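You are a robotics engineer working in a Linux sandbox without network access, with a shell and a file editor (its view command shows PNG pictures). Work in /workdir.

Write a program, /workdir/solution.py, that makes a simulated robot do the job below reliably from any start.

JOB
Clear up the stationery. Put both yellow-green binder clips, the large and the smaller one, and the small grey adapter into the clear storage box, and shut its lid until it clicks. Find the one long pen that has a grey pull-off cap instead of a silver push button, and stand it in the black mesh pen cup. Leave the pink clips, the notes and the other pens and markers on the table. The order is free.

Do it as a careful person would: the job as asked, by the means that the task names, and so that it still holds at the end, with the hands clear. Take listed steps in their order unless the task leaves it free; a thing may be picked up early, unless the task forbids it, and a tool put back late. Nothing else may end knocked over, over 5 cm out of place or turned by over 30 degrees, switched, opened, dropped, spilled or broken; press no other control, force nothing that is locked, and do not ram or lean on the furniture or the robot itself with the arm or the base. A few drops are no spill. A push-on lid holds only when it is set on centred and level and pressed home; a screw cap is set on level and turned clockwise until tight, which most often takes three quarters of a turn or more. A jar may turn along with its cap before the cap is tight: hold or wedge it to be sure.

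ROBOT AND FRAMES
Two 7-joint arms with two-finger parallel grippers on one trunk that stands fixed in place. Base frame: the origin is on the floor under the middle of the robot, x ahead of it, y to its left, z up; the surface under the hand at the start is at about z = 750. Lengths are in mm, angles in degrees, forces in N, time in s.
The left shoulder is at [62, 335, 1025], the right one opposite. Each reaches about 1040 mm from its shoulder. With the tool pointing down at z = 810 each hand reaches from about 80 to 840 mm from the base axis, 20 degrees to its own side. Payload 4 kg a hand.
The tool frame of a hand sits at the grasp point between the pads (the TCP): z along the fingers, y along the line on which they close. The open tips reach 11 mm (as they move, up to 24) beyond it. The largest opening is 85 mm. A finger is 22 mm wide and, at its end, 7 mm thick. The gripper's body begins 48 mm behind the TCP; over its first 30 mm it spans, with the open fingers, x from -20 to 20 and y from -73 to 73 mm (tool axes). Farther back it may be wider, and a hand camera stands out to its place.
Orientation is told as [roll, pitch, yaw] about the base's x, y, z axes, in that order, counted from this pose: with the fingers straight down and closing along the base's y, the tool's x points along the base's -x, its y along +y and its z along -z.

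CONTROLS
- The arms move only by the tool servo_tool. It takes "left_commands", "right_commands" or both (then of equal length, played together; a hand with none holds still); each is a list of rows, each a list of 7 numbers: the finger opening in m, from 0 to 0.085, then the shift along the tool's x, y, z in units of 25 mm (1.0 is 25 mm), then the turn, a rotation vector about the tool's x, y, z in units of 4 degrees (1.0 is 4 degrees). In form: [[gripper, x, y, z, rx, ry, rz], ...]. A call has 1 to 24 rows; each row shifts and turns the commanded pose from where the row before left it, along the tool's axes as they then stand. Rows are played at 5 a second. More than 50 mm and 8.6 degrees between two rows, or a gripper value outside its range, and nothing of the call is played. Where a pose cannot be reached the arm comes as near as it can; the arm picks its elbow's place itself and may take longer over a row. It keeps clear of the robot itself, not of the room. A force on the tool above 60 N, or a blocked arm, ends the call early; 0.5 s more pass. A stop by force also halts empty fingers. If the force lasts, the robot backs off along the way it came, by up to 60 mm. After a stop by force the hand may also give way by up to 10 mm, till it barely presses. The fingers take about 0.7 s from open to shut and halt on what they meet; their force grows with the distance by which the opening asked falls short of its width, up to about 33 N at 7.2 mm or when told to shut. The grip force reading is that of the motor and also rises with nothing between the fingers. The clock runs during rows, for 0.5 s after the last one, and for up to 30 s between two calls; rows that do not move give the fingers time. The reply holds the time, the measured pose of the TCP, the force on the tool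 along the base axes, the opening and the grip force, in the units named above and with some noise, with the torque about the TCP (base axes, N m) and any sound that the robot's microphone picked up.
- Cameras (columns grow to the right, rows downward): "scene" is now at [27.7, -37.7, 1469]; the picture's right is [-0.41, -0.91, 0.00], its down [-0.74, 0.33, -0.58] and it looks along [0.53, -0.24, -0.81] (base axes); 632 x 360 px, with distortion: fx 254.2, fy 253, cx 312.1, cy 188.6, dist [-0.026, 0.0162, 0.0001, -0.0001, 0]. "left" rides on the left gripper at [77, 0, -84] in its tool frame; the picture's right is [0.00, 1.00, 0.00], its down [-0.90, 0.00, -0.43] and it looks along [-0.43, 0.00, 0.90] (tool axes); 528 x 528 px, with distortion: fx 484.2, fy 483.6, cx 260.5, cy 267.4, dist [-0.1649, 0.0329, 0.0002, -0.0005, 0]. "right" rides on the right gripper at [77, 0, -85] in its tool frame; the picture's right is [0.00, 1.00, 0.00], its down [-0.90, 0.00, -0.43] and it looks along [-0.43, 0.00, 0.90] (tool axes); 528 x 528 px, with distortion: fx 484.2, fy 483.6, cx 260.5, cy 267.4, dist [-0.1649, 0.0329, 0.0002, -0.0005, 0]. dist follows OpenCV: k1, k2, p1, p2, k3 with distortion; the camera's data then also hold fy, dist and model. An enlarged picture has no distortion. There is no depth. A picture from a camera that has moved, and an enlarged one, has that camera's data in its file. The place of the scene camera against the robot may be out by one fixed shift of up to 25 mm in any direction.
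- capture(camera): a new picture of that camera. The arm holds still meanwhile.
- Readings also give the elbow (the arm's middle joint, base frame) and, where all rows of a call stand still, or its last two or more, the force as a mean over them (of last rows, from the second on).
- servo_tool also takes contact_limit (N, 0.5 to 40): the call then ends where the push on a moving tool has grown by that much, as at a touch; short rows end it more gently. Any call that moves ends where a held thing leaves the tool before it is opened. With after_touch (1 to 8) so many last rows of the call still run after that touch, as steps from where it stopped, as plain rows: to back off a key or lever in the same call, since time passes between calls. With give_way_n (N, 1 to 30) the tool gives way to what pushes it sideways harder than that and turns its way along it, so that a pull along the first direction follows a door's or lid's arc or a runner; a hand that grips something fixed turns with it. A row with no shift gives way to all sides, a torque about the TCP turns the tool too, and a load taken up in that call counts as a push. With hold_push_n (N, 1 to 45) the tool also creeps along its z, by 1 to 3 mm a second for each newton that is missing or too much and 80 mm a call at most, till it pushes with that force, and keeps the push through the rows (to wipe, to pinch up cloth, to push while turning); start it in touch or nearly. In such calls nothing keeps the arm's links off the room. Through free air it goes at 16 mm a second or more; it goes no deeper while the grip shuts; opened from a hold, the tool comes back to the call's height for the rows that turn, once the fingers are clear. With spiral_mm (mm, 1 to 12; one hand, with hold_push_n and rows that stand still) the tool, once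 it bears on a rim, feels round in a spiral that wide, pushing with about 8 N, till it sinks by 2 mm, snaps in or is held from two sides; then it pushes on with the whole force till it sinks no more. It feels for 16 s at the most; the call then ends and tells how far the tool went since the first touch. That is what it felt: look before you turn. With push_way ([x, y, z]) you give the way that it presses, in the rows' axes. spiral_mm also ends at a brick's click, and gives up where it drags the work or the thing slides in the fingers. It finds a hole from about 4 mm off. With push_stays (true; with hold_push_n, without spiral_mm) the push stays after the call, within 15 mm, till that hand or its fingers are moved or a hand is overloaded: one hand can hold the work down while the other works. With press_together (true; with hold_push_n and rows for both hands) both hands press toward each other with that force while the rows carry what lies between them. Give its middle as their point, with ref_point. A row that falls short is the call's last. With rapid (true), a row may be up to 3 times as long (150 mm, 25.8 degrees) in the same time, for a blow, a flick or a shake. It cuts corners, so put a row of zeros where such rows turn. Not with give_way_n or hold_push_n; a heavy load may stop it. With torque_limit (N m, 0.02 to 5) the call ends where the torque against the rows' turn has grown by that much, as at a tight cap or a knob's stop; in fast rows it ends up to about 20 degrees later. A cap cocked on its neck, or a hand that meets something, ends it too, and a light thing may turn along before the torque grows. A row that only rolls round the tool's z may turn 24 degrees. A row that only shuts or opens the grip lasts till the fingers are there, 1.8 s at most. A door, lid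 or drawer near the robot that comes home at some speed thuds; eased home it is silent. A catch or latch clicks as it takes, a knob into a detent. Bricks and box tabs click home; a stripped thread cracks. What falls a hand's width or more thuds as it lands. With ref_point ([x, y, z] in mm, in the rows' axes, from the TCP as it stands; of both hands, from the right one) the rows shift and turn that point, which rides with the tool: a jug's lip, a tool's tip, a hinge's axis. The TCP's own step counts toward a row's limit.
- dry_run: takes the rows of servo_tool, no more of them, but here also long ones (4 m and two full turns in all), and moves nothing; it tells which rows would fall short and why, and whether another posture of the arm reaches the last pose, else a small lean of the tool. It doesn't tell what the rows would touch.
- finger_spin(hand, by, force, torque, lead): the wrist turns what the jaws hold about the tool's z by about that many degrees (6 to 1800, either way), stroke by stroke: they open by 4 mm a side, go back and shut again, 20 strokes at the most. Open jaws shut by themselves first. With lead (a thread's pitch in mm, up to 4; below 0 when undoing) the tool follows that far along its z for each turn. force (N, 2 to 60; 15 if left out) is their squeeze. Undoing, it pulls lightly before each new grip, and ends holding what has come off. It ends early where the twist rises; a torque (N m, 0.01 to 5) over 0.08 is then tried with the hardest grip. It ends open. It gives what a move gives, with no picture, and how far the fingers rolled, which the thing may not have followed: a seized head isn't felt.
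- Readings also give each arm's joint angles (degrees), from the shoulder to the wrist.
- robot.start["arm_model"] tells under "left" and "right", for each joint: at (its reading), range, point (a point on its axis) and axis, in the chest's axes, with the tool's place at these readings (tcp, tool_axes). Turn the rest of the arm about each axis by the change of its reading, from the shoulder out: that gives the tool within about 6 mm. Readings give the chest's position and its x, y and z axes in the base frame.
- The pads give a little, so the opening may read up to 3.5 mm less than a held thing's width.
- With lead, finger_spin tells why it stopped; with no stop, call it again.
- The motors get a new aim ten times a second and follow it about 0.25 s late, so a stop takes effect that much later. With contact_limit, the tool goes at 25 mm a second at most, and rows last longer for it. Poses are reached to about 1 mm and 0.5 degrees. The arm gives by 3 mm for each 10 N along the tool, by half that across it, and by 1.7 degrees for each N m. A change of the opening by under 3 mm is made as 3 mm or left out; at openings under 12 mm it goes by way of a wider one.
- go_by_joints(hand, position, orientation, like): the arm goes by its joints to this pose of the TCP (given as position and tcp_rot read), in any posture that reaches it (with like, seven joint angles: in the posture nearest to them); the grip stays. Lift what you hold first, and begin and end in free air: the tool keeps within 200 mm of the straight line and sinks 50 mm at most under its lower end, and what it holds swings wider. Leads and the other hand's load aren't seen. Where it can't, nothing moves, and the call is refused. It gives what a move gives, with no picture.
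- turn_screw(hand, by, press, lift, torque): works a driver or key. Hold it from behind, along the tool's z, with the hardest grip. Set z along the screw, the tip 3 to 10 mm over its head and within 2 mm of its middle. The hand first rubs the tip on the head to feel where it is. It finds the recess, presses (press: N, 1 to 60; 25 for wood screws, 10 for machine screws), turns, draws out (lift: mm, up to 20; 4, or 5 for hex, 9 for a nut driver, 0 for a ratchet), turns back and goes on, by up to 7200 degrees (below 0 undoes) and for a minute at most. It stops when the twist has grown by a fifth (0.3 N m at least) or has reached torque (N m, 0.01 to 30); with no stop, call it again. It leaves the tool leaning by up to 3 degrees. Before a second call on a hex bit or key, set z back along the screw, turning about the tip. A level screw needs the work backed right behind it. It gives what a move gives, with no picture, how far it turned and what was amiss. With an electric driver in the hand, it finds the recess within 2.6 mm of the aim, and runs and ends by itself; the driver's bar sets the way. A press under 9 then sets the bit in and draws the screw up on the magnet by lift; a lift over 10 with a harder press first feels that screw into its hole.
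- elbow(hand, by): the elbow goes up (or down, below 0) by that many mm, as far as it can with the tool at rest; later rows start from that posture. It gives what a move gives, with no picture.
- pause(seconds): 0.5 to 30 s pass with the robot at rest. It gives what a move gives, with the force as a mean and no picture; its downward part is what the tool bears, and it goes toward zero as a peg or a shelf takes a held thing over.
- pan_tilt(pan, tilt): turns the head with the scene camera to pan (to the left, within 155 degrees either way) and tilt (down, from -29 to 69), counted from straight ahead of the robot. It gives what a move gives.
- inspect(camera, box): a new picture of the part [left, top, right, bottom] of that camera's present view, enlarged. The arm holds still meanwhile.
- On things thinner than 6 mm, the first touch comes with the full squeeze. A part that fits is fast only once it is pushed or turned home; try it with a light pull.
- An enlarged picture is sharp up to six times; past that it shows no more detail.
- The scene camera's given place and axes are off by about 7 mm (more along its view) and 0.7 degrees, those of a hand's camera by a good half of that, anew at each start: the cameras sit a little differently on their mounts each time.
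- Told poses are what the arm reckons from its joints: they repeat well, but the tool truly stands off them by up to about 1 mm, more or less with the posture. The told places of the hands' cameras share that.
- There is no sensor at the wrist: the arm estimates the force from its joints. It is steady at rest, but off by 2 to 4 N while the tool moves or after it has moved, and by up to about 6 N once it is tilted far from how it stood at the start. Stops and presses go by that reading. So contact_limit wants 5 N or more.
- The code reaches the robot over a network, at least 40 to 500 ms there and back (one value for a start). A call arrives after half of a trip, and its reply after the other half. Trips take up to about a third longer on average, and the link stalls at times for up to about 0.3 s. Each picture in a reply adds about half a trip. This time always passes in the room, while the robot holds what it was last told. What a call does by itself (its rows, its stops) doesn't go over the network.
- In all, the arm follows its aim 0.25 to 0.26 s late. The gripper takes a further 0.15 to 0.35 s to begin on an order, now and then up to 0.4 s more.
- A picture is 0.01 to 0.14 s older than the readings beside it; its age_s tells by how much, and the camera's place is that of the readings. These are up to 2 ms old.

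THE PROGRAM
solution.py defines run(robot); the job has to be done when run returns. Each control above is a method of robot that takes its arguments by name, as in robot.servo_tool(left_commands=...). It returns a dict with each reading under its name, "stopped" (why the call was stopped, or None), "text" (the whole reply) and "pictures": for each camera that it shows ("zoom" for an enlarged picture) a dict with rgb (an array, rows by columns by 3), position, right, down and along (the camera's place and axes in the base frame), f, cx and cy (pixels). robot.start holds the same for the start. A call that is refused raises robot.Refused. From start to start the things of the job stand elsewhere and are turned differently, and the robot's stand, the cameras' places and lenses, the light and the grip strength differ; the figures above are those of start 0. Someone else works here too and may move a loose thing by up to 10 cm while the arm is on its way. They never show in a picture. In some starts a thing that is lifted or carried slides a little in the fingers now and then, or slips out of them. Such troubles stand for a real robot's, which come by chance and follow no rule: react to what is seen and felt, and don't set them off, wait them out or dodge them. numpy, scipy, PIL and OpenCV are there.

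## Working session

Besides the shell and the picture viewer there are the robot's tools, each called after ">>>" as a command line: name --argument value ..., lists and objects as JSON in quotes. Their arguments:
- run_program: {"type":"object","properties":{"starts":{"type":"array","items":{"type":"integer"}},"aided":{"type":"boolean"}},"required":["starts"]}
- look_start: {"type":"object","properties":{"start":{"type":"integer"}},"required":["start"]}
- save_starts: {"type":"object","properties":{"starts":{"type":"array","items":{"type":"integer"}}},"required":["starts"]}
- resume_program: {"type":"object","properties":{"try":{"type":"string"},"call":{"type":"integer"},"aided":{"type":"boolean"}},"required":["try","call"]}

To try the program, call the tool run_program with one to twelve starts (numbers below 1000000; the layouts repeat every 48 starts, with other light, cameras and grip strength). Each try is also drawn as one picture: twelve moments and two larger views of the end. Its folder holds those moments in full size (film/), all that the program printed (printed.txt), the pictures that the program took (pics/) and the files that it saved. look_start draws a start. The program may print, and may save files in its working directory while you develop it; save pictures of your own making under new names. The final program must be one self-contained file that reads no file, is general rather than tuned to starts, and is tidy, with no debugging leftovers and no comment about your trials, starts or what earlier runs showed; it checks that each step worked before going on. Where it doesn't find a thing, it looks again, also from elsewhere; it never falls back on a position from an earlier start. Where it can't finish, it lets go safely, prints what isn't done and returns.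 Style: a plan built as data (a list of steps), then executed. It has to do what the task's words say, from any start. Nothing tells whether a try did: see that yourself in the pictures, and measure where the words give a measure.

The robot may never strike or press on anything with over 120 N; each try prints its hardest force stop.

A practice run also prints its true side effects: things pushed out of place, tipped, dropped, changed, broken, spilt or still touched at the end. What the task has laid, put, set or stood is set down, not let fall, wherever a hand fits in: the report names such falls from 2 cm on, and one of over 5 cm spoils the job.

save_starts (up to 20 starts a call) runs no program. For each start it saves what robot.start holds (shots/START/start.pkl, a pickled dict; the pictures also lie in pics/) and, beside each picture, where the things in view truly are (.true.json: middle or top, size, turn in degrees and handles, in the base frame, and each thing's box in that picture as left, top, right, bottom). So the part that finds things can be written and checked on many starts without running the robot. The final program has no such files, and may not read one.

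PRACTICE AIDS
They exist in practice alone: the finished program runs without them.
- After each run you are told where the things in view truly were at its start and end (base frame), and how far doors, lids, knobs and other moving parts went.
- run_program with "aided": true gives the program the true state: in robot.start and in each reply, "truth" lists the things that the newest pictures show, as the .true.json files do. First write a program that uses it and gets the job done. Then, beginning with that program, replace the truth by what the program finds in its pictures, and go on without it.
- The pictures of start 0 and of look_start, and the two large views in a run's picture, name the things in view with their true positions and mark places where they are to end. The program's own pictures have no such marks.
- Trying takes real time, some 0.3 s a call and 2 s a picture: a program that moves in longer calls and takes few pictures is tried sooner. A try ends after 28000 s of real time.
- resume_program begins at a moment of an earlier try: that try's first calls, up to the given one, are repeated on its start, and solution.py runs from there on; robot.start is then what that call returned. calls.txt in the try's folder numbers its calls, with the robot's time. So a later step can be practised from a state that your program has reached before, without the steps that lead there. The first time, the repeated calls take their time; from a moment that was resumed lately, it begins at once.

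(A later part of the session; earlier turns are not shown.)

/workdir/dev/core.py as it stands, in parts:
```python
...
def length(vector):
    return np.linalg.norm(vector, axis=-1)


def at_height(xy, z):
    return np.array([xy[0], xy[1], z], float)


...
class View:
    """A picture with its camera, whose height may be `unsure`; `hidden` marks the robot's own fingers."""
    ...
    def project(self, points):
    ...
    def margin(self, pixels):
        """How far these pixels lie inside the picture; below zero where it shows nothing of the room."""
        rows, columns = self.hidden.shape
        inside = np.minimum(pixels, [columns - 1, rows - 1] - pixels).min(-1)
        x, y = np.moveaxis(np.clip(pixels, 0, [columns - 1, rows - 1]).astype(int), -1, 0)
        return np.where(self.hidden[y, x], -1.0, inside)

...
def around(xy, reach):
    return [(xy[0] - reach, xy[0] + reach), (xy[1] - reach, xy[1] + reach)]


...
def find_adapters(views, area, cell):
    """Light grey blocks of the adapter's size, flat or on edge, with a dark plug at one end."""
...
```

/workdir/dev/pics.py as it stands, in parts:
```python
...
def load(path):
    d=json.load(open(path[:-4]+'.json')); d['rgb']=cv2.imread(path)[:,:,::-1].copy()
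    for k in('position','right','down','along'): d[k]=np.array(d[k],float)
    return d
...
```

View /workdir/viz/s.png

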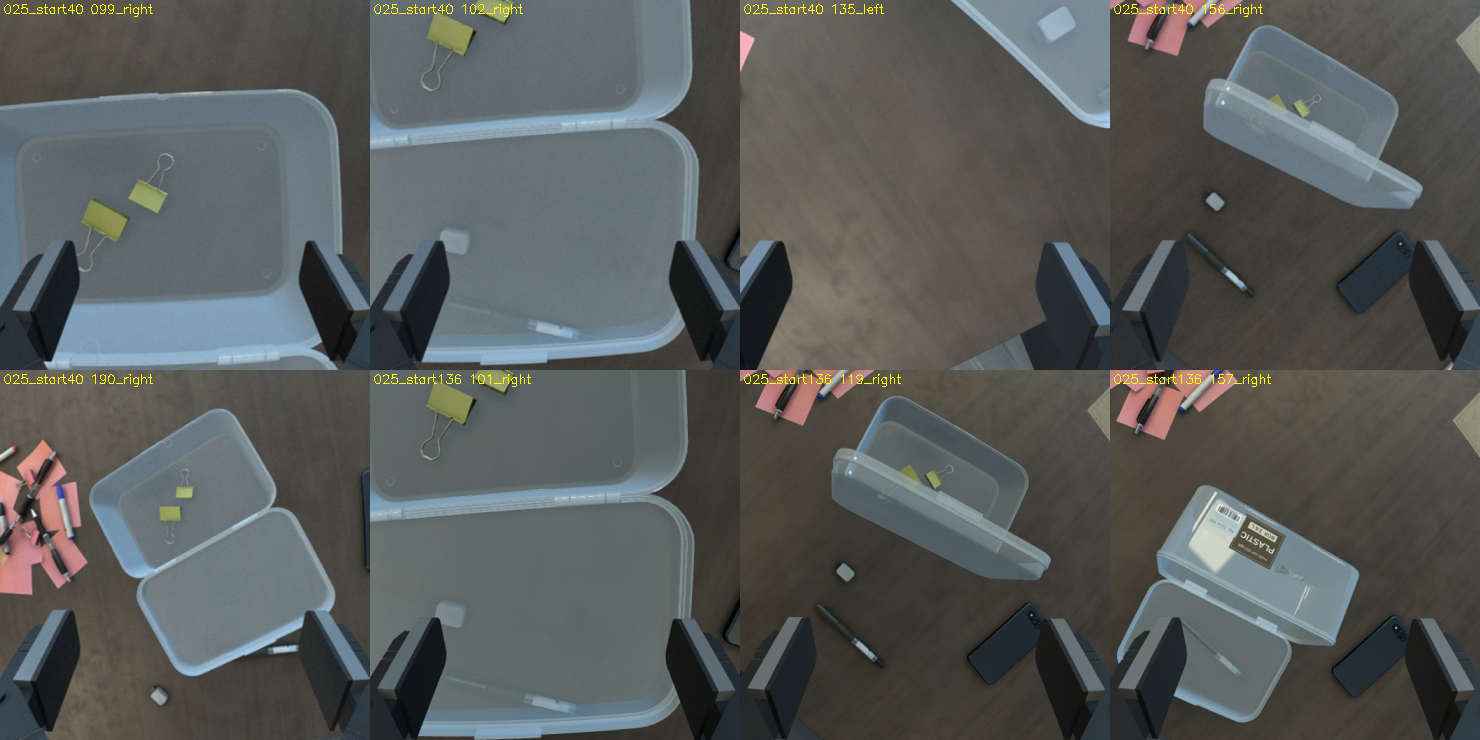

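```bash
cd /workdir/dev; cat > t23.py <<'E'
import core,glob,sys
from core import *
from pics import load
core.log=lambda *a:None
T=np.array([585.,-101])
for d,last in(('024_start40',126),('025_start40',138),('025_start88',125),('025_start136',104)):
    for f in sorted(glob.glob(f'../runs/{d}/pics/*.png')):
        n=int(f.split('/')[-1][:3])
        if n>last or n<5 or 'scene' in f: continue
        v=View(load(f)); px=v.project(at_height(T,761))
        if v.margin(px)<12 or (at_height(T,761)-v.position)@v.axes[:,2]<0: continue
        A=[a for a in find_adapters([v],around(T,120),0.6 if 'zoom' not in f else 1.0) if length(a.xy-T)<(15 if 'zoom' not in f else 40)]
        ray=at_height(T,761)-v.position
        print(d[4:],f[-13:-4].split('/')[-1],px.round(),'dist %.0f slant %.0f'%(length(ray),np.degrees(np.arccos(-ray[2]/length(ray)))),[(round(a.score,2),a.dbg) for a in A])
E
python3 t23.py
```

```text
start40 012_zoom [169. 307.] dist 903 slant 38 []
start40 017_right [213. 266.] dist 547 slant 24 [(0.4, [23.64, 18.96, 0.9, 0.24, -0.11, -0.06, -0.03])]
start40 042_right [317. 467.] dist 347 slant 41 []
start40 055_right [185. 410.] dist 380 slant 31 []
start40 059_right [421. 474.] dist 337 slant 41 []
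start40 075_right [354. 437.] dist 335 slant 38 []
start40 088_right [184. 411.] dist 379 slant 31 []
start40 095_zoom [169. 307.] dist 903 slant 38 []
start40 103_right [101. 347.] dist 290 slant 29 [(0.26, [24.96, 21.36, 0.81, 0.39, -0.11, -0.06, 0.05])]
start40 106_right [250. 194.] dist 254 slant 5 [(0.38, [23.16, 17.76, 0.94, 0.24, -0.11, -0.06, -0.05])]
start40 110_right [254. 192.] dist 254 slant 5 [(0.38, [23.16, 17.76, 0.93, 0.24, -0.11, -0.06, -0.05])]
start40 113_right [254. 192.] dist 254 slant 5 [(0.38, [23.16, 17.76, 0.94, 0.24, -0.11, -0.06, -0.05])]
start40 116_right [255. 194.] dist 254 slant 5 [(0.38, [23.16, 17.76, 0.93, 0.24, -0.11, -0.06, -0.05])]
start40 119_right [254. 192.] dist 254 slant 5 [(0.38, [23.16, 17.76, 0.93, 0.24, -0.11, -0.06, -0.05])]
start40 123_right [254. 193.] dist 254 slant 5 [(0.38, [23.16, 17.76, 0.93, 0.24, -0.11, -0.06, -0.04])]
start40 126_right [220. 276.] dist 533 slant 24 [(0.38, [23.93, 19.2, 0.91, 0.22, -0.12, -0.06, -0.04])]
start40 012_zoom [170. 305.] dist 903 slant 38 []
start40 017_right [183. 281.] dist 511 slant 12 [(0.4, [23.16, 18.36, 0.92, 0.26, -0.12, -0.06, -0.05])]
start40 041_right [319. 468.] dist 348 slant 40 []
start40 054_right [188. 411.] dist 380 slant 31 []
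start40 058_right [424. 474.] dist 338 slant 42 []
start40 074_right [354. 437.] dist 336 slant 37 []
start40 087_right [187. 411.] dist 379 slant 32 []
start40 094_zoom [170. 305.] dist 903 slant 38 []
start40 102_right [105. 347.] dist 291 slant 29 [(0.26, [24.96, 21.96, 0.83, 0.4, -0.12, -0.06, -0.01])]
start40 135_left [445.  49.] dist 276 slant 23 [(0.25, [26.15, 18.93, 0.93, 0.33, -0.14, -0.09, -0.02])]
start40 138_left [249. 207.] dist 255 slant 6 [(0.27, [24.36, 18.36, 0.95, 0.23, -0.13, -0.09, -0.06])]
start88 012_zoom [168. 306.] dist 903 slant 38 []
start88 017_right [191. 273.] dist 518 slant 12 [(0.6, [23.16, 17.76, 0.93, 0.25, -0.09, -0.02, -0.04])]
start88 041_right [351. 450.] dist 338 slant 39 []
start88 054_right [187. 407.] dist 378 slant 31 []
start88 058_right [427. 470.] dist 336 slant 41 []
start88 087_right [184. 407.] dist 378 slant 31 []
start88 095_zoom [168. 306.] dist 903 slant 38 []
start88 103_right [102. 342.] dist 290 slant 29 [(0.5, [24.96, 21.36, 0.82, 0.4, -0.09, -0.03, -0.02])]
start88 106_right [250. 191.] dist 254 slant 5 [(0.54, [23.19, 17.69, 0.92, 0.22, -0.09, -0.03, -0.05])]
start88 122_right [279. 332.] dist 515 slant 15 [(0.93, [23.76, 18.96, 0.93, 0.84, -0.06, -0.01, -0.24])]
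start88 125_right [251. 190.] dist 255 slant 5 [(0.91, [23.4, 17.8, 0.93, 0.84, -0.06, -0.0, -0.36])]
start136 011_zoom [169. 305.] dist 903 slant 38 []
start136 016_right [198. 281.] dist 516 slant 13 [(0.5, [23.76, 17.76, 0.94, 0.24, -0.11, -0.03, -0.04])]
start136 040_right [319. 468.] dist 348 slant 41 []
start136 053_right [185. 412.] dist 378 slant 31 []
start136 057_right [422. 478.] dist 338 slant 42 []
start136 073_right [354. 437.] dist 337 slant 38 []
start136 086_right [185. 411.] dist 380 slant 32 []
start136 093_zoom [169. 305.] dist 903 slant 38 []
start136 101_right [102. 349.] dist 291 slant 29 [(0.33, [24.36, 21.96, 0.86, 0.4, -0.11, -0.03, -0.04])]
start136 104_right [250. 197.] dist 255 slant 5 [(0.45, [23.16, 17.76, 0.93, 0.24, -0.11, -0.03, -0.05])]
```

```bash
cd /workdir && ls && ls dev src && wc -l src/*.py && cat dev/build.sh && cat dev/ed.py
```

```text
dev
pics
runs
shots
solution.py
src
start0
viz
dev:
build.sh
collect_tail.py
core.py
core_before.py
data.pkl
e1.py
ed.py
endsheet.py
faults1.py
faults2.py
faults3.py
final_v1.py
inhand.py
kin0.py
l.py
lg.sh
lib0.py
m1.py
m1.txt
m2.txt
mont.py
moves.py
pics.py
sheet.py
sumry.sh
t1.py
t10.py
t11.py
t12.py
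t13.py
t14.py
t15.py
t16.py
t17.py
t18.py
t19.py
t2.py
t20.py
t21.py
t22.py
t23.py
t3.py
t4.py
t5.py
t6.py
t7.py
t8.py
t9.py
tidy.py
trace_lid.py

src:
a_base.py
b_arm.py
c_things.py
d_vision.py
e_plan.py
f_job.py
  143 src/a_base.py
  184 src/b_arm.py
  137 src/c_things.py
  370 src/d_vision.py
  298 src/e_plan.py
  600 src/f_job.py
 1732 total
#!/bin/bash
# build.sh [final]: joins the parts; "final" leaves the debug lines out
cd /workdir; cat src/[a-z]_*.py > dev/core.py
if [ "$1" = final ]; then grep -v '#DBG' dev/core.py | python -c "import sys;print(sys.stdin.read().rstrip().replace('\n\n\n\n','\n\n\n'))" > solution.py; else cp dev/core.py solution.py; fi
python -c "import ast;ast.parse(open('solution.py').read())"
def sub(f,*pairs):
    f='/workdir/src/'+f; s=open(f).read()
    for a,b in pairs:
        if isinstance(a,tuple):
            i=s.index(a[0]); j=s.index(a[1],i) if a[1] else len(s); s=s[:i]+b+s[j:]
        else:
            assert s.count(a)==1,(f,a,s.count(a)); s=s.replace(a,b)
    open(f,'w').write(s)
```

```bash
cd /workdir && cat src/f_job.py
```

```text
# --------------------------------------------------------------------------- moving and looking

FEELING = {"step": 20.0, "contact_limit": 12.0}


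class Hands:
    """The robot at its table: moves that keep clear of what is known to stand there, and pictures."""

    def __init__(self, robot):
        self.robot, self.room = robot, Planner()
        self.arms = [Arm(robot, side) for side in ("left", "right")]
        self.scene_camera, self.scene_shift = None, None
        self.dropped_at = None
        for arm in self.arms:
            self.view_of(arm, robot.start["pictures"][arm.side])

    def holder(self):
        return next((arm for arm in self.arms if arm.load), None)

    def move(self, arm, poses, **options):
        """Follows the poses; returns why the move ended early, unless that was the loss of what the hand held."""
        stop, arm.parked = arm.follow(poses, **options), False
        if arm.load and arm.read("width") < 2.0:
            arm.load, self.dropped_at = None, arm.pose.point[:2]
            raise Trouble("the thing slipped out of the fingers")
        return stop

    def move_freely(self, arm, poses, **options):
        stop = self.move(arm, poses, **options)
        if stop:
            raise Trouble(f"the {arm.side} arm stopped on its way ({stop})")

    def back_out(self, arm):
        way, arm.way_out = [pose for pose in arm.way_out if pose.point[2] > arm.pose.point[2] + 1], []
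        for n, pose in enumerate(way):
            arm.way_out = way[n:]
            self.move_freely(arm, [pose], step=35.0 if n else 15.0)
        arm.way_out = []

    def travel(self, arm, goal):
        """Takes the hand out of where it is, over everything, and down to the goal."""
        def over(pose, extra=0.0):
            return arm.eased(pose.moved(max(0.0, self.room.ceiling() + extra - lowest(pose, arm.balls())) * UP))

        self.back_out(arm)
        way = [over(pose) for pose in [arm.pose, *arm.sweep(over(arm.pose), over(goal))]]
        if not arm.can_follow(way + [goal]):
            log('cannot follow',arm.side,[p.point for p in way]) #DBG
            self.move_freely(arm, [over(arm.pose, 70.0)])
            if not arm.swing(over(goal, 70.0)):
                raise Trouble(f"the {arm.side} arm found no way there")
            way = way[-1:]
        if way[-1].point[2] < goal.point[2] + 15:
            self.move_freely(arm, way + [goal])
        else:
            self.move_freely(arm, way)
            self.move_freely(arm, [goal], **FEELING)

    def park(self, arm):
        if not arm.parked:
            self.travel(arm, Pose(np.array([430.0, 540.0 * arm.outward, 1100.0]), aim(-50.0 * arm.outward)))
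            arm.straighten()
            arm.parked = True

    def go(self, arm, goal):
        self.park(self.arms[arm is self.arms[0]])
        try:
            self.travel(arm, goal)
        except Trouble:
            arm.missed.append(goal)
            raise

    def approach(self, way):
        """Goes along the way as far as its last pose but one."""
        arm = way.arm
        log('approach',arm.side,way.poses[-1].point,np.array(unaim(way.poses[-1].axes)),'cost',way.cost,'open',way.opening,'t',arm.reply['clock']) #DBG
        self.back_out(arm)
        arm.opening = 0.0 if arm.load else way.opening
        self.go(arm, way.poses[0])
        arm.way_out = way.poses[-2::-1]
        self.move_freely(arm, way.poses[1:-1], **FEELING)

    def lower(self, way, tolerance):
        """Goes the last piece of the way by feel; a touch is fine within the tolerance of the goal."""
        way.arm.pose = way.arm.measured()
        stop = self.move(way.arm, way.poses[-1:], step=5.0, contact_limit=9.0)
        short = way.arm.measured().point[2] - way.poses[-1].point[2]
        log('lowered',stop,way.arm.measured().point-way.poses[-1].point,way.arm.read('force'),'w',way.arm.read('width')) #DBG
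        if stop and short > tolerance:
            raise Trouble(f"the hand met something {short:.0f} mm above its goal")

    def release(self, way):
        way.arm.load = None
        way.arm.grip(way.opening)
        self.back_out(way.arm)

    def view_of(self, arm, picture):
        """The hand's picture as a view; the open fingers in it tell where the camera really sits."""
        pose = arm.measured()
        if arm.read("width") > FULL_OPENING - 1.5 and arm.camera_trust < 0.85:
            shift, trust = camera_shift(View(picture), pose)
            if trust > arm.camera_trust and length(shift) < 16:
                arm.camera_shift, arm.camera_trust = shift, trust
            log('camera',arm.side,shift,trust) #DBG
        view = View(picture, pose.axes @ arm.camera_shift)
        view.hide(pose, arm.balls())
        return view

    def picture(self, arm):
        reply = self.robot.capture(camera=arm.side)
        log_truth(reply, arm) #DBG
        return self.view_of(arm, reply["pictures"][arm.side])

    def look(self, target, distance, arms=None, **wishes):
        """A picture of the target from the camera of the hand that holds something, or else of the best placed one."""
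        arms = [self.holder()] if self.holder() else arms or self.arms
        ways = [self.room.look(arm, target, distance, **wishes) for arm in arms]
        way = cheapest(replace(way, cost=way.cost + 25 * way.arm.parked) for way in ways if way)
        if way is None:
            raise Trouble("no hand camera reaches a view of that place")
        self.back_out(way.arm)
        way.arm.opening = 0.0 if way.arm.load else FULL_OPENING
        self.go(way.arm, way.poses[0])
        return self.picture(way.arm)

    def survey(self):
        """Enlarged pictures of the whole table from the head, with the arms out of the way."""
        for arm in self.arms:
            self.park(arm)
        if self.scene_camera is None:
            self.robot.pan_tilt(pan=0.0, tilt=52.0)
            self.scene_camera = View(self.robot.capture(camera="scene")["pictures"]["scene"])
        near, far = (190, 560), (520, 1150)
        parts = [(near, (-560, -130)), (near, (-190, 240)), (near, (180, 610)), (far, (-560, 60)), (far, (-20, 610))]
        return [self.zoom(np.array(list(product(x, y, (TABLE, TABLE + 50))))) for x, y in parts]

    def zoom(self, points):
        pixels = np.clip(self.scene_camera.project(points), 0, np.array(self.scene_camera.hidden.shape[::-1]) - 1)
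        reply = self.robot.inspect(camera="scene", box=[int(v) for v in (*pixels.min(0), *pixels.max(0))])
        log_truth(reply) #DBG
        return self.scene_view(reply["pictures"]["zoom"])

    def scene_view(self, picture):
        return View(picture, unsure=True) if self.scene_shift is None else View(picture, self.scene_shift)


# --------------------------------------------------------------------------- the job

@dataclass(frozen=True)
class Kind:
    """A kind of loose thing: how it is found, how many there are, where it goes, how the fingers lean for it."""
    name: str
    find: object
    count: int
    destination: object
    pitch: float = 0.0


CLIPS = Kind("yellow-green clip", find_clips, 2, Planner.into_box)
ADAPTERS = Kind("adapter", find_adapters, 1, Planner.into_box)
PENS = Kind("capped pen", find_pens, 1, Planner.into_cup, 37.5)
HAND_OVER_COST, EASY_SWING_COST = 120.0, 45.0


class Job(Hands):
    def __init__(self, robot):
        super().__init__(robot)
        self.scene, self.table, self.box_home = [], None, None
        self.expected, self.emptied = {}, []

    def search_places(self):
        """Places that together cover the table, those that box, lid and cup may hide coming first."""
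        hiding = [solid.mean(0)[:2] for thing in (self.room.box, self.room.cup) if thing for solid in thing.solids()]
        rows = [[(x, y) for y in range(-380, 450, 200)] for x in (340, 570, 800)]
        behind = [xy + 70 * unit(bearing(xy))[:2] for xy in hiding]
        return np.array(behind + rows[0] + rows[1][::-1] + rows[2], float)

    def search(self, find, name):
        for xy in self.search_places():
            seen = find([self.look(at_height(xy, TABLE + 50), 480)], around(xy, 320))
            if seen:
                return seen
        raise Missing(f"the {name} is nowhere to be seen")

    def look_at_box(self, afresh=False, lid=None, raised=False):
        """Measures the box with a hand camera, and its lid's angle if that is in doubt; `lid` is the likeliest one.

        With `afresh`, the box may stand any way round, and two views in a row have to agree on it.
        With `raised`, the lid is known not to lie on the box.
        """
        eyes = []
        for distance, slant in ((460, 15), (520, 35), (580, 15), (460, 35)):
            box = self.room.box
            middle = box.frame.place([0.4 * box.lid, 0, 60])
            view = self.look(middle, distance, slant=slant, avoid=eyes)
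            eyes.append(view.position)
            seen = find_box([view], around(middle, 330), None if afresh else box)
            if seen:
                if box.lid not in Box.AT_REST and seen.lid != Box.OPEN:
                    seen.lid = lid_angle(view, seen, lid or box.lid, raised)
                self.room.box = seen
                log('box',self.room.box) #DBG
                if not afresh or seen.apart_from(box) < 90:
                    return
        raise Trouble("the box is not where it stood")

    def look_at_cup(self):
        cup, eyes = self.room.cup or self.search(find_cup, "pen cup"), []
        for distance, slant in ((330, 25), (380, 35), (420, 10)):
            view = self.look(cup.frame.place([0, 0, 50]), distance, slant=slant, avoid=eyes)
            eyes.append(view.position)
            self.room.cup = find_cup([view], around(cup.xy, 190), cup)
            if self.room.cup:
                return
        raise Trouble("the pen cup is not where it stood")

    def find_the_box(self):
        """Finds the box, at first from the head and else from the hands; it then shows how the head's camera is off."""
        rough = None
        if not self.scene:
            self.scene = self.survey()
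            rough, self.room.cup = find_box(self.scene, WORK_AREA), find_cup(self.scene, WORK_AREA)
        self.room.box = rough or self.search(find_box, "box")
        self.look_at_box(afresh=True)
        shift = self.room.box.frame.point - (rough or self.room.box).frame.point
        self.scene_shift = shift * (length(shift) < 75)
        self.scene = [self.scene_view(view.data) for view in self.scene]
        log('scene shift',shift,self.room.cup) #DBG

    def on_table(self, kind, views, area, cell, least):
        """The things of this kind that the views show within reach and outside the box, the surest first."""
        things = [thing for thing in kind.find(views, area, cell)
                  if 170 < thing.xy[0] < 960 and not self.room.box.holds(thing.xy)]
        log('see',kind.name,[(t.xy,round(t.yaw),t.shape.height,round(t.score,2)) for t in things]) #DBG
        return sorted((thing for thing in things if thing.score > least), key=lambda thing: -thing.score)

    def likely_places(self, kind):
        """Where to look for a thing, the likeliest places first."""
        if kind in self.expected:
            yield self.expected.pop(kind)
        if self.dropped_at is not None:
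            xy, self.dropped_at, self.scene = self.dropped_at, None, []
            yield xy
        for thing in self.on_table(kind, self.scene, WORK_AREA, 1.0, 0.25) if self.scene else []:
            if not any(length(thing.xy - xy) < 30 for xy in self.emptied):
                yield thing.xy
        self.scene, self.emptied = self.survey(), []
        yield from (thing.xy for thing in self.on_table(kind, self.scene, WORK_AREA, 1.0, 0.08)[:3])
        yield from self.search_places()

    def look_for(self, kind, xy):
        """A close look round this place, and another one if the thing shows only at the picture's side."""
        for _ in range(2):
            arms = [arm for arm in self.arms if kind.pitch == 0 or arm.outward > 0]
            view = self.look(at_height(xy, TABLE + 5), 260, arms)
            things = self.on_table(kind, [view], around(xy, 190), 0.6, 0.25)
            if not things:
                return None
            thing = max(things, key=lambda thing: thing.score - length(thing.xy - xy) / 300)
            self.table = free_room([view], around(thing.xy, 130), 1.0)
            if length(thing.xy - xy) < 60:
                break
            xy = thing.xy
        return thing

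    def locate(self, kind):
        for xy in self.likely_places(kind):
            thing = self.look_for(kind, xy)
            if thing:
                self.expected[kind] = thing.xy
                return thing
        raise Missing(f"no {kind.name} is to be seen on the table")

    def plan_grasp(self, kind, thing, arms):
        """The best way to take the thing, with an eye on getting it to its place."""
        ways = []
        for way in filter(None, (self.room.grasp(arm, thing, self.table, kind.pitch) for arm in arms)):
            onward = kind.destination(self.room, way.arm, Load.gripped(thing, way))
            later = min(onward.cost if onward else np.inf, HAND_OVER_COST)
            ways.append(replace(way, cost=way.cost + later + 6 * way.arm.parked))
        return cheapest(ways)

    def draw_out(self, kind, thing):
        """Slides a thing that the fingers cannot get round into the open, or else raises the lid that covers it."""
        way = cheapest(self.room.drag(arm, thing) for arm in self.arms)
        if way is None and self.room.box.lid == Box.OPEN and self.room.box.from_open_lid(thing.frame.point) < 50:
            return self.swing(Box.UPRIGHT)
        if way is None:
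            raise Trouble(f"no hand gets at the {kind.name}")
        arm, shift = way.arm, way.onward[0].point - way.poses[-1].point
        self.approach(way)
        self.move(arm, [way.poses[-1].moved(-5 * UP)], step=1.2, contact_limit=6.0)
        log('drag',arm.measured().point-way.poses[-1].point,arm.read('force'),shift) #DBG
        arm.way_out = [pose.moved(shift) for pose in arm.way_out]
        self.expected[kind] = thing.xy + shift[:2]
        self.move_freely(arm, [arm.pose.moved(shift)], step=6.0)

    def take(self, kind):
        """Finds a thing of this kind, makes sure of it from just above, and lifts it."""
        thing, drawn, unconfirmed = self.locate(kind), 0, None
        for _ in range(7):
            way = self.plan_grasp(kind, thing, self.arms)
            if drawn < 3 and (way is None or way.cost > HAND_OVER_COST + 100):
                self.draw_out(kind, thing)
                thing, drawn = self.locate(kind), drawn + 1
                continue
            if way is None:
                break
            self.approach(way)
            near = self.on_table(kind, [self.picture(way.arm)], around(thing.xy, 120), 0.6, 0.0)
            seen = min(near, key=lambda other: length(other.xy - thing.xy), default=None)
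            spin = (seen.yaw - thing.yaw + 90) % 180 - 90 if seen else 0.0
            if seen and length(seen.xy - thing.xy) < 9 and abs(spin) < 14:
                place = thing.frame.local(way.poses[-1].point) * [1, 0, 0]
                shift = replace(seen, yaw=thing.yaw + spin).frame.place(place) - thing.frame.place(place)
                way.poses[1:] = [pose.moved(shift) for pose in way.poses[1:]]
                log('corrected',seen.xy-thing.xy,spin) #DBG
                return self.grasp(kind, replace(thing, xy=seen.xy), way)
            if unconfirmed is not None and length(unconfirmed - thing.xy) < 5:
                return self.grasp(kind, thing, way)
            unconfirmed, thing = thing.xy, self.locate(kind)
        raise Trouble(f"the hand does not get round the {kind.name}")

    def grasp(self, kind, thing, way):
        arm = way.arm
        self.move_freely(arm, [way.poses[-1].backed(25)], step=10.0)
        self.lower(way, 3.0)
        width = arm.grip(0.0)
        log('grip',width,'of',way.width,arm.read('gripper_force'),arm.read('force')) #DBG
        if not 0.55 * way.width < width < way.width + 5:
            arm.grip(way.opening)
            raise Trouble(f"the fingers closed to {width:.0f} mm, not to the {way.width:.0f} mm of the {kind.name}")
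        arm.load = Load.gripped(thing, replace(way, width=width + 1))
        self.expected.pop(kind, None)
        self.emptied.append(thing.xy)
        self.back_out(arm)

    def set_down(self, arm):
        """Lays what the hand holds on a bare part of the table that both arms reach; returns the place."""
        for xy in OPEN_MIDDLE + [(0, 0), (0, -200), (0, 200)]:
            plan, free = free_room([self.look(at_height(xy, TABLE), 330)], around(xy, 200), 2.0)
            spots, free = plan.points[::10, ::10].reshape(-1, 3), free[::10, ::10].ravel()
            needed = length(arm.load.thing.shape.balls[:, :2]).max() + 8
            costs = 0.1 * length(spots[:, :2] - OPEN_MIDDLE) + 60 * shortfall(free, needed + 40)
            costs += 300 * shortfall(self.room.box.from_open_lid(spots), 90)
            way = self.room.onto_table(arm, arm.load, spots, np.where(free > needed, costs, np.inf))
            if way:
                place = way.poses[-1].place(arm.load.frame.point)[:2]
                self.approach(way)
                self.lower(way, 20.0)
                self.release(way)
                return place
        raise Trouble("there is no bare place to lay the thing down")

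    def plan_delivery(self, kind):
        """Takes the thing if no hand has it yet, hands it over by way of the table if need be, and plans its way in."""
        for handed_over in (False, True):
            if not self.holder():
                self.take(kind)
            arm = self.holder()
            ways = {each: kind.destination(self.room, each, arm.load) for each in self.arms}
            own, best = ways[arm], cheapest(ways.values())
            if own and (handed_over or own.cost < HAND_OVER_COST or own.cost < best.cost + 30):
                return own
            self.expected[kind] = self.set_down(arm)
        raise Trouble(f"no arm gets the {kind.name} to its place")

    def tip_lid_open(self):
        way = cheapest(self.room.lid_push(arm) for arm in self.arms)
        if way is None:
            raise Trouble("no hand gets before the lid")
        self.approach(way)
        self.move_freely(way.arm, way.poses[-1:], **FEELING)
        self.move(way.arm, way.onward, step=5.0, contact_limit=12.0)
        way.arm.way_out = []
        self.look_at_box(lid=Box.OPEN)
        if self.room.box.lid < Box.UPRIGHT + 40:
            raise Trouble("the lid does not fall open")

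    def put_into_box(self, kind):
        """Sets a thing on the box's floor; a lid that had to be raised to get at it is opened again first."""
        if not self.holder():
            self.take(kind)
        if self.room.box.lid < Box.UPRIGHT + 40:
            self.expected[kind] = self.set_down(self.holder())
            self.tip_lid_open()
        for _ in range(3):
            way, box = self.plan_delivery(kind), self.room.box
            self.go(way.arm, way.poses[0])
            seen = find_box([self.picture(way.arm)], around(box.xy, 260), box)
            if seen and seen.apart_from(box) < 11:
                break
            self.look_at_box()
            if self.room.box.apart_from(box) < 8:
                break
        self.approach(way)
        self.lower(way, 20.0)
        lying = self.room.box.frame.local(way.arm.pose.place(way.arm.load.balls[:, :3]))
        self.room.stowed = np.vstack([self.room.stowed, lying])
        self.release(way)

    def count_in_box(self, kind):
        box = self.room.box
        view = self.look(box.frame.place([0, 0, 35]), 300)
        things = kind.find([view], around(box.xy, 150), 0.6)
        log('in box',kind.name,[(t.xy,round(t.yaw),t.shape.height,round(t.score,2)) for t in things]) #DBG
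        return sum(box.holds(thing.xy) and thing.score > 0.3 for thing in things)

    def left_on_table(self, kind):
        self.scene, self.emptied = self.survey(), []
        return self.on_table(kind, self.scene, WORK_AREA, 1.0, 0.5)

    def stow(self, kind, number):
        """Sees to it that this number of things of the kind lie in the box; one that slipped may have fallen in."""
        if self.dropped_at is not None and self.count_in_box(kind) >= number:
            self.dropped_at = None
            return
        self.put_into_box(kind)
        if self.count_in_box(kind) < number and len(self.left_on_table(kind)) > kind.count - number:
            raise Trouble(f"the {kind.name} lies on the table, not in the box")

    def slide_box(self, goal):
        """Slides the open box to the goal by one of its walls."""
        way = cheapest(self.room.box_slide(arm, goal) for arm in self.arms)
        if way is None:
            raise Trouble("no hand gets hold of the box")
        arm = way.arm
        self.approach(way)
        self.lower(way, 4.0)
        width = arm.grip(0.0)
        log('wall grip',width,arm.read('force')) #DBG
        if 1.0 < width < 12.0:
            self.move(arm, way.onward, step=6.0, step_angle=2.0, contact_limit=12.0)
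            arm.way_out = [arm.pose.backed(45), arm.pose.backed(110)]
            self.room.box = goal
        self.release(way)
        self.look_at_box()
        if self.room.box.apart_from(goal) > 20:
            raise Trouble("the box did not follow the hand")

    def plan_swing(self, box, until):
        return cheapest(replace(self.room, box=box).lid_swing(arm, until) for arm in self.arms)

    def swing(self, until):
        """Swings the lid toward shut with the shut fingers, as far as this angle."""
        way = self.plan_swing(self.room.box, until)
        if way is None:
            raise Trouble("no hand gets behind the lid")
        arm, outward = way.arm, replace(self.room.box, lid=until).lid_frame.axes[:, 2]
        self.approach(way)
        self.move_freely(arm, way.poses[-1:], step=5.0, contact_limit=10.0)
        self.room.box = replace(self.room.box, lid=Box.UPRIGHT)
        self.move(arm, way.onward, step=5.0, step_angle=3.0, contact_limit=14.0)
        arm.way_out = [arm.pose.moved(12 * outward + 2 * UP), arm.pose.backed(70).moved(12 * outward + 15 * UP)]
        log('swung',arm.read('force')) #DBG
        self.look_at_box(lid=until)
        if self.room.box.lid > until + 30:
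            raise Trouble(f"the lid still stands open by {self.room.box.lid:.0f} degrees")

    def turn_box_handy(self):
        """Turns the box a little where its lid lies too far off for a hand to get well behind it."""
        for spin in (0, 20, -20, 32, -32, 44, -44):
            turned = replace(self.box_home, yaw=self.box_home.yaw + spin, lid=Box.OPEN)
            way = self.plan_swing(turned, Box.AJAR)
            if way and way.cost < EASY_SWING_COST - 8 * bool(spin):
                if turned.apart_from(self.room.box) > 20:
                    self.slide_box(turned)
                return
        raise Trouble("no hand gets behind the lid")

    def swing_lid(self):
        """Swings the lid onto its catch; a box that is out of its place goes back while the lid stands upright."""
        self.look_at_box()
        self.box_home = self.box_home or self.room.box
        for _ in range(6):
            if self.room.box.lid <= Box.AJAR:
                return
            if self.room.box.lid == Box.OPEN:
                self.turn_box_handy()
            if self.room.box.stands_like(self.box_home):
                self.swing(Box.AJAR)
            elif self.room.box.lid > Box.UPRIGHT + 30:
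                self.swing(Box.UPRIGHT)
            else:
                self.slide_box(replace(self.box_home, lid=self.room.box.lid))
        raise Trouble("the lid does not come down")

    def press_lid(self):
        """Presses the lid near its catch, harder and harder, until it clicks home."""
        if self.room.box.lid > Box.AJAR:
            self.swing_lid()
        way = cheapest(self.room.lid_press(arm) for arm in self.arms)
        if way is None:
            raise Trouble("no hand reaches the lid's catch")
        arm, way.arm.heard = way.arm, []
        self.approach(way)
        self.move(arm, [way.poses[-1].moved(-24 * UP)], step=4.0, contact_limit=10.0)
        touch = arm.pose
        for _ in range(24):
            push = length(arm.read("force"))
            height = arm.measured().place(pad_corners(0.0))[:, 2].min() - TABLE - Box.HINGE_HEIGHT - Box.LID_TOP
            home = -5 < height < 2.5 and (push > 18 or any("click" in sound for sound in arm.heard))
            log('press',arm.read('force'),height,home) #DBG
            if home or push > 48 or height < -7 or self.move(arm, [arm.pose.moved(-3.5 * UP)], give=90.0):
                break
        self.move(arm, [touch.moved(10 * UP)], step=10.0)
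        self.back_out(arm)
        if not home:
            self.room.box = replace(self.room.box, lid=Box.UPRIGHT)
            self.look_at_box(raised=height <= -5)
            raise Trouble(f"no click at {push:.0f} N, with the fingers {height:+.0f} mm from the shut lid's height")

    def stand_pen(self):
        """Stands the pen on the cup's floor, and makes sure that it is off the table."""
        if self.room.cup is None:
            self.look_at_cup()
        self.plan_delivery(PENS)
        self.look_at_cup()
        way = self.plan_delivery(PENS)
        self.approach(way)
        self.lower(way, 20.0)
        self.release(replace(way, opening=36.0))
        if not all(self.room.cup.in_front_of(pen.xy, self.scene[0].position) for pen in self.left_on_table(PENS)):
            raise Trouble("the pen lies on the table, not in the cup")

    def let_go(self):
        """Lays down whatever a hand still holds."""
        if self.holder():
            self.set_down(self.holder())

    def withdraw(self):
        self.let_go()
        for arm in self.arms:
            self.park(arm)


# --------------------------------------------------------------------------- the plan

@dataclass(frozen=True)
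class Step:
    name: str
    action: object
    arguments: tuple = ()
    needs: tuple = ()
    tries: int = 6


FIND_BOX = Step("find the box", Job.find_the_box, tries=3)
FIND_CUP = Step("find the pen cup", Job.look_at_cup, tries=3)
SWING_LID = Step("swing the lid over", Job.swing_lid, needs=(FIND_BOX,), tries=5)
PLAN = [
    FIND_BOX,
    FIND_CUP,
    Step("put one yellow-green clip into the box", Job.stow, (CLIPS, 1), needs=(FIND_BOX,)),
    Step("put the other yellow-green clip into the box", Job.stow, (CLIPS, 2), needs=(FIND_BOX,)),
    Step("put the adapter into the box", Job.stow, (ADAPTERS, 1), needs=(FIND_BOX,)),
    SWING_LID,
    Step("press the lid shut", Job.press_lid, needs=(SWING_LID,), tries=4),
    Step("stand the capped pen in the cup", Job.stand_pen, needs=(FIND_BOX, FIND_CUP)),
    Step("take the hands clear", Job.withdraw, tries=3),
]
LET_GO = Step("lay down what the hand holds", Job.let_go, tries=2)


def attempt(job, step):
    """Repeats a step until it ends without trouble; returns whether it did."""
    log('== STEP',step.name,max(a.reply['clock'] for a in job.arms)) #DBG
    for _ in range(step.tries):
        try:
            step.action(job, *step.arguments)
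            return True
        except (Trouble, job.robot.Refused) as trouble:
            print(f"{step.name}: {trouble}")
            log('TROUBLE',step.name,trouble) #DBG
            if isinstance(trouble, Missing):
                break
    return False


def run(robot):
    job, done = Job(robot), []
    for step in PLAN:
        if all(need in done for need in step.needs) and attempt(job, step):
            done.append(step)
        else:
            attempt(job, LET_GO)
    missing = [step.name for step in PLAN if step not in done]
    print("Not done: " + "; ".join(missing) if missing else "Done.")

LAST={} #DBG
def log_truth(reply,arm=None): #DBG
    T=reply.get('truth',[]) #DBG
    for t in T: #DBG
        n=t['name'] #DBG
        if n=='medium binder clip' and not any(u['name']=='medium green clip jaw' and length(np.array(u['centre'])-t['centre'])<10 for u in T): continue #DBG
        if n in('large binder clip','medium binder clip','adapter','capped pen','pen cup','storage box','storage box lid'): #DBG
            v=np.array([*t['centre'],t.get('yaw',t.get('now',0)),t.get('tilt',0)],float) #DBG
            if n not in LAST or np.abs(v-LAST[n]).max()>2.5: #DBG
                log('   TRUTH',reply.get('clock',''),n,v,*(('in tool',arm.measured().local(v[:3]),'model',arm.load.frame.place([0,0,5])) if arm and arm.load and v[2]>765 and n not in('pen cup','storage box','storage box lid') else ())); LAST[n]=v #DBG
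```

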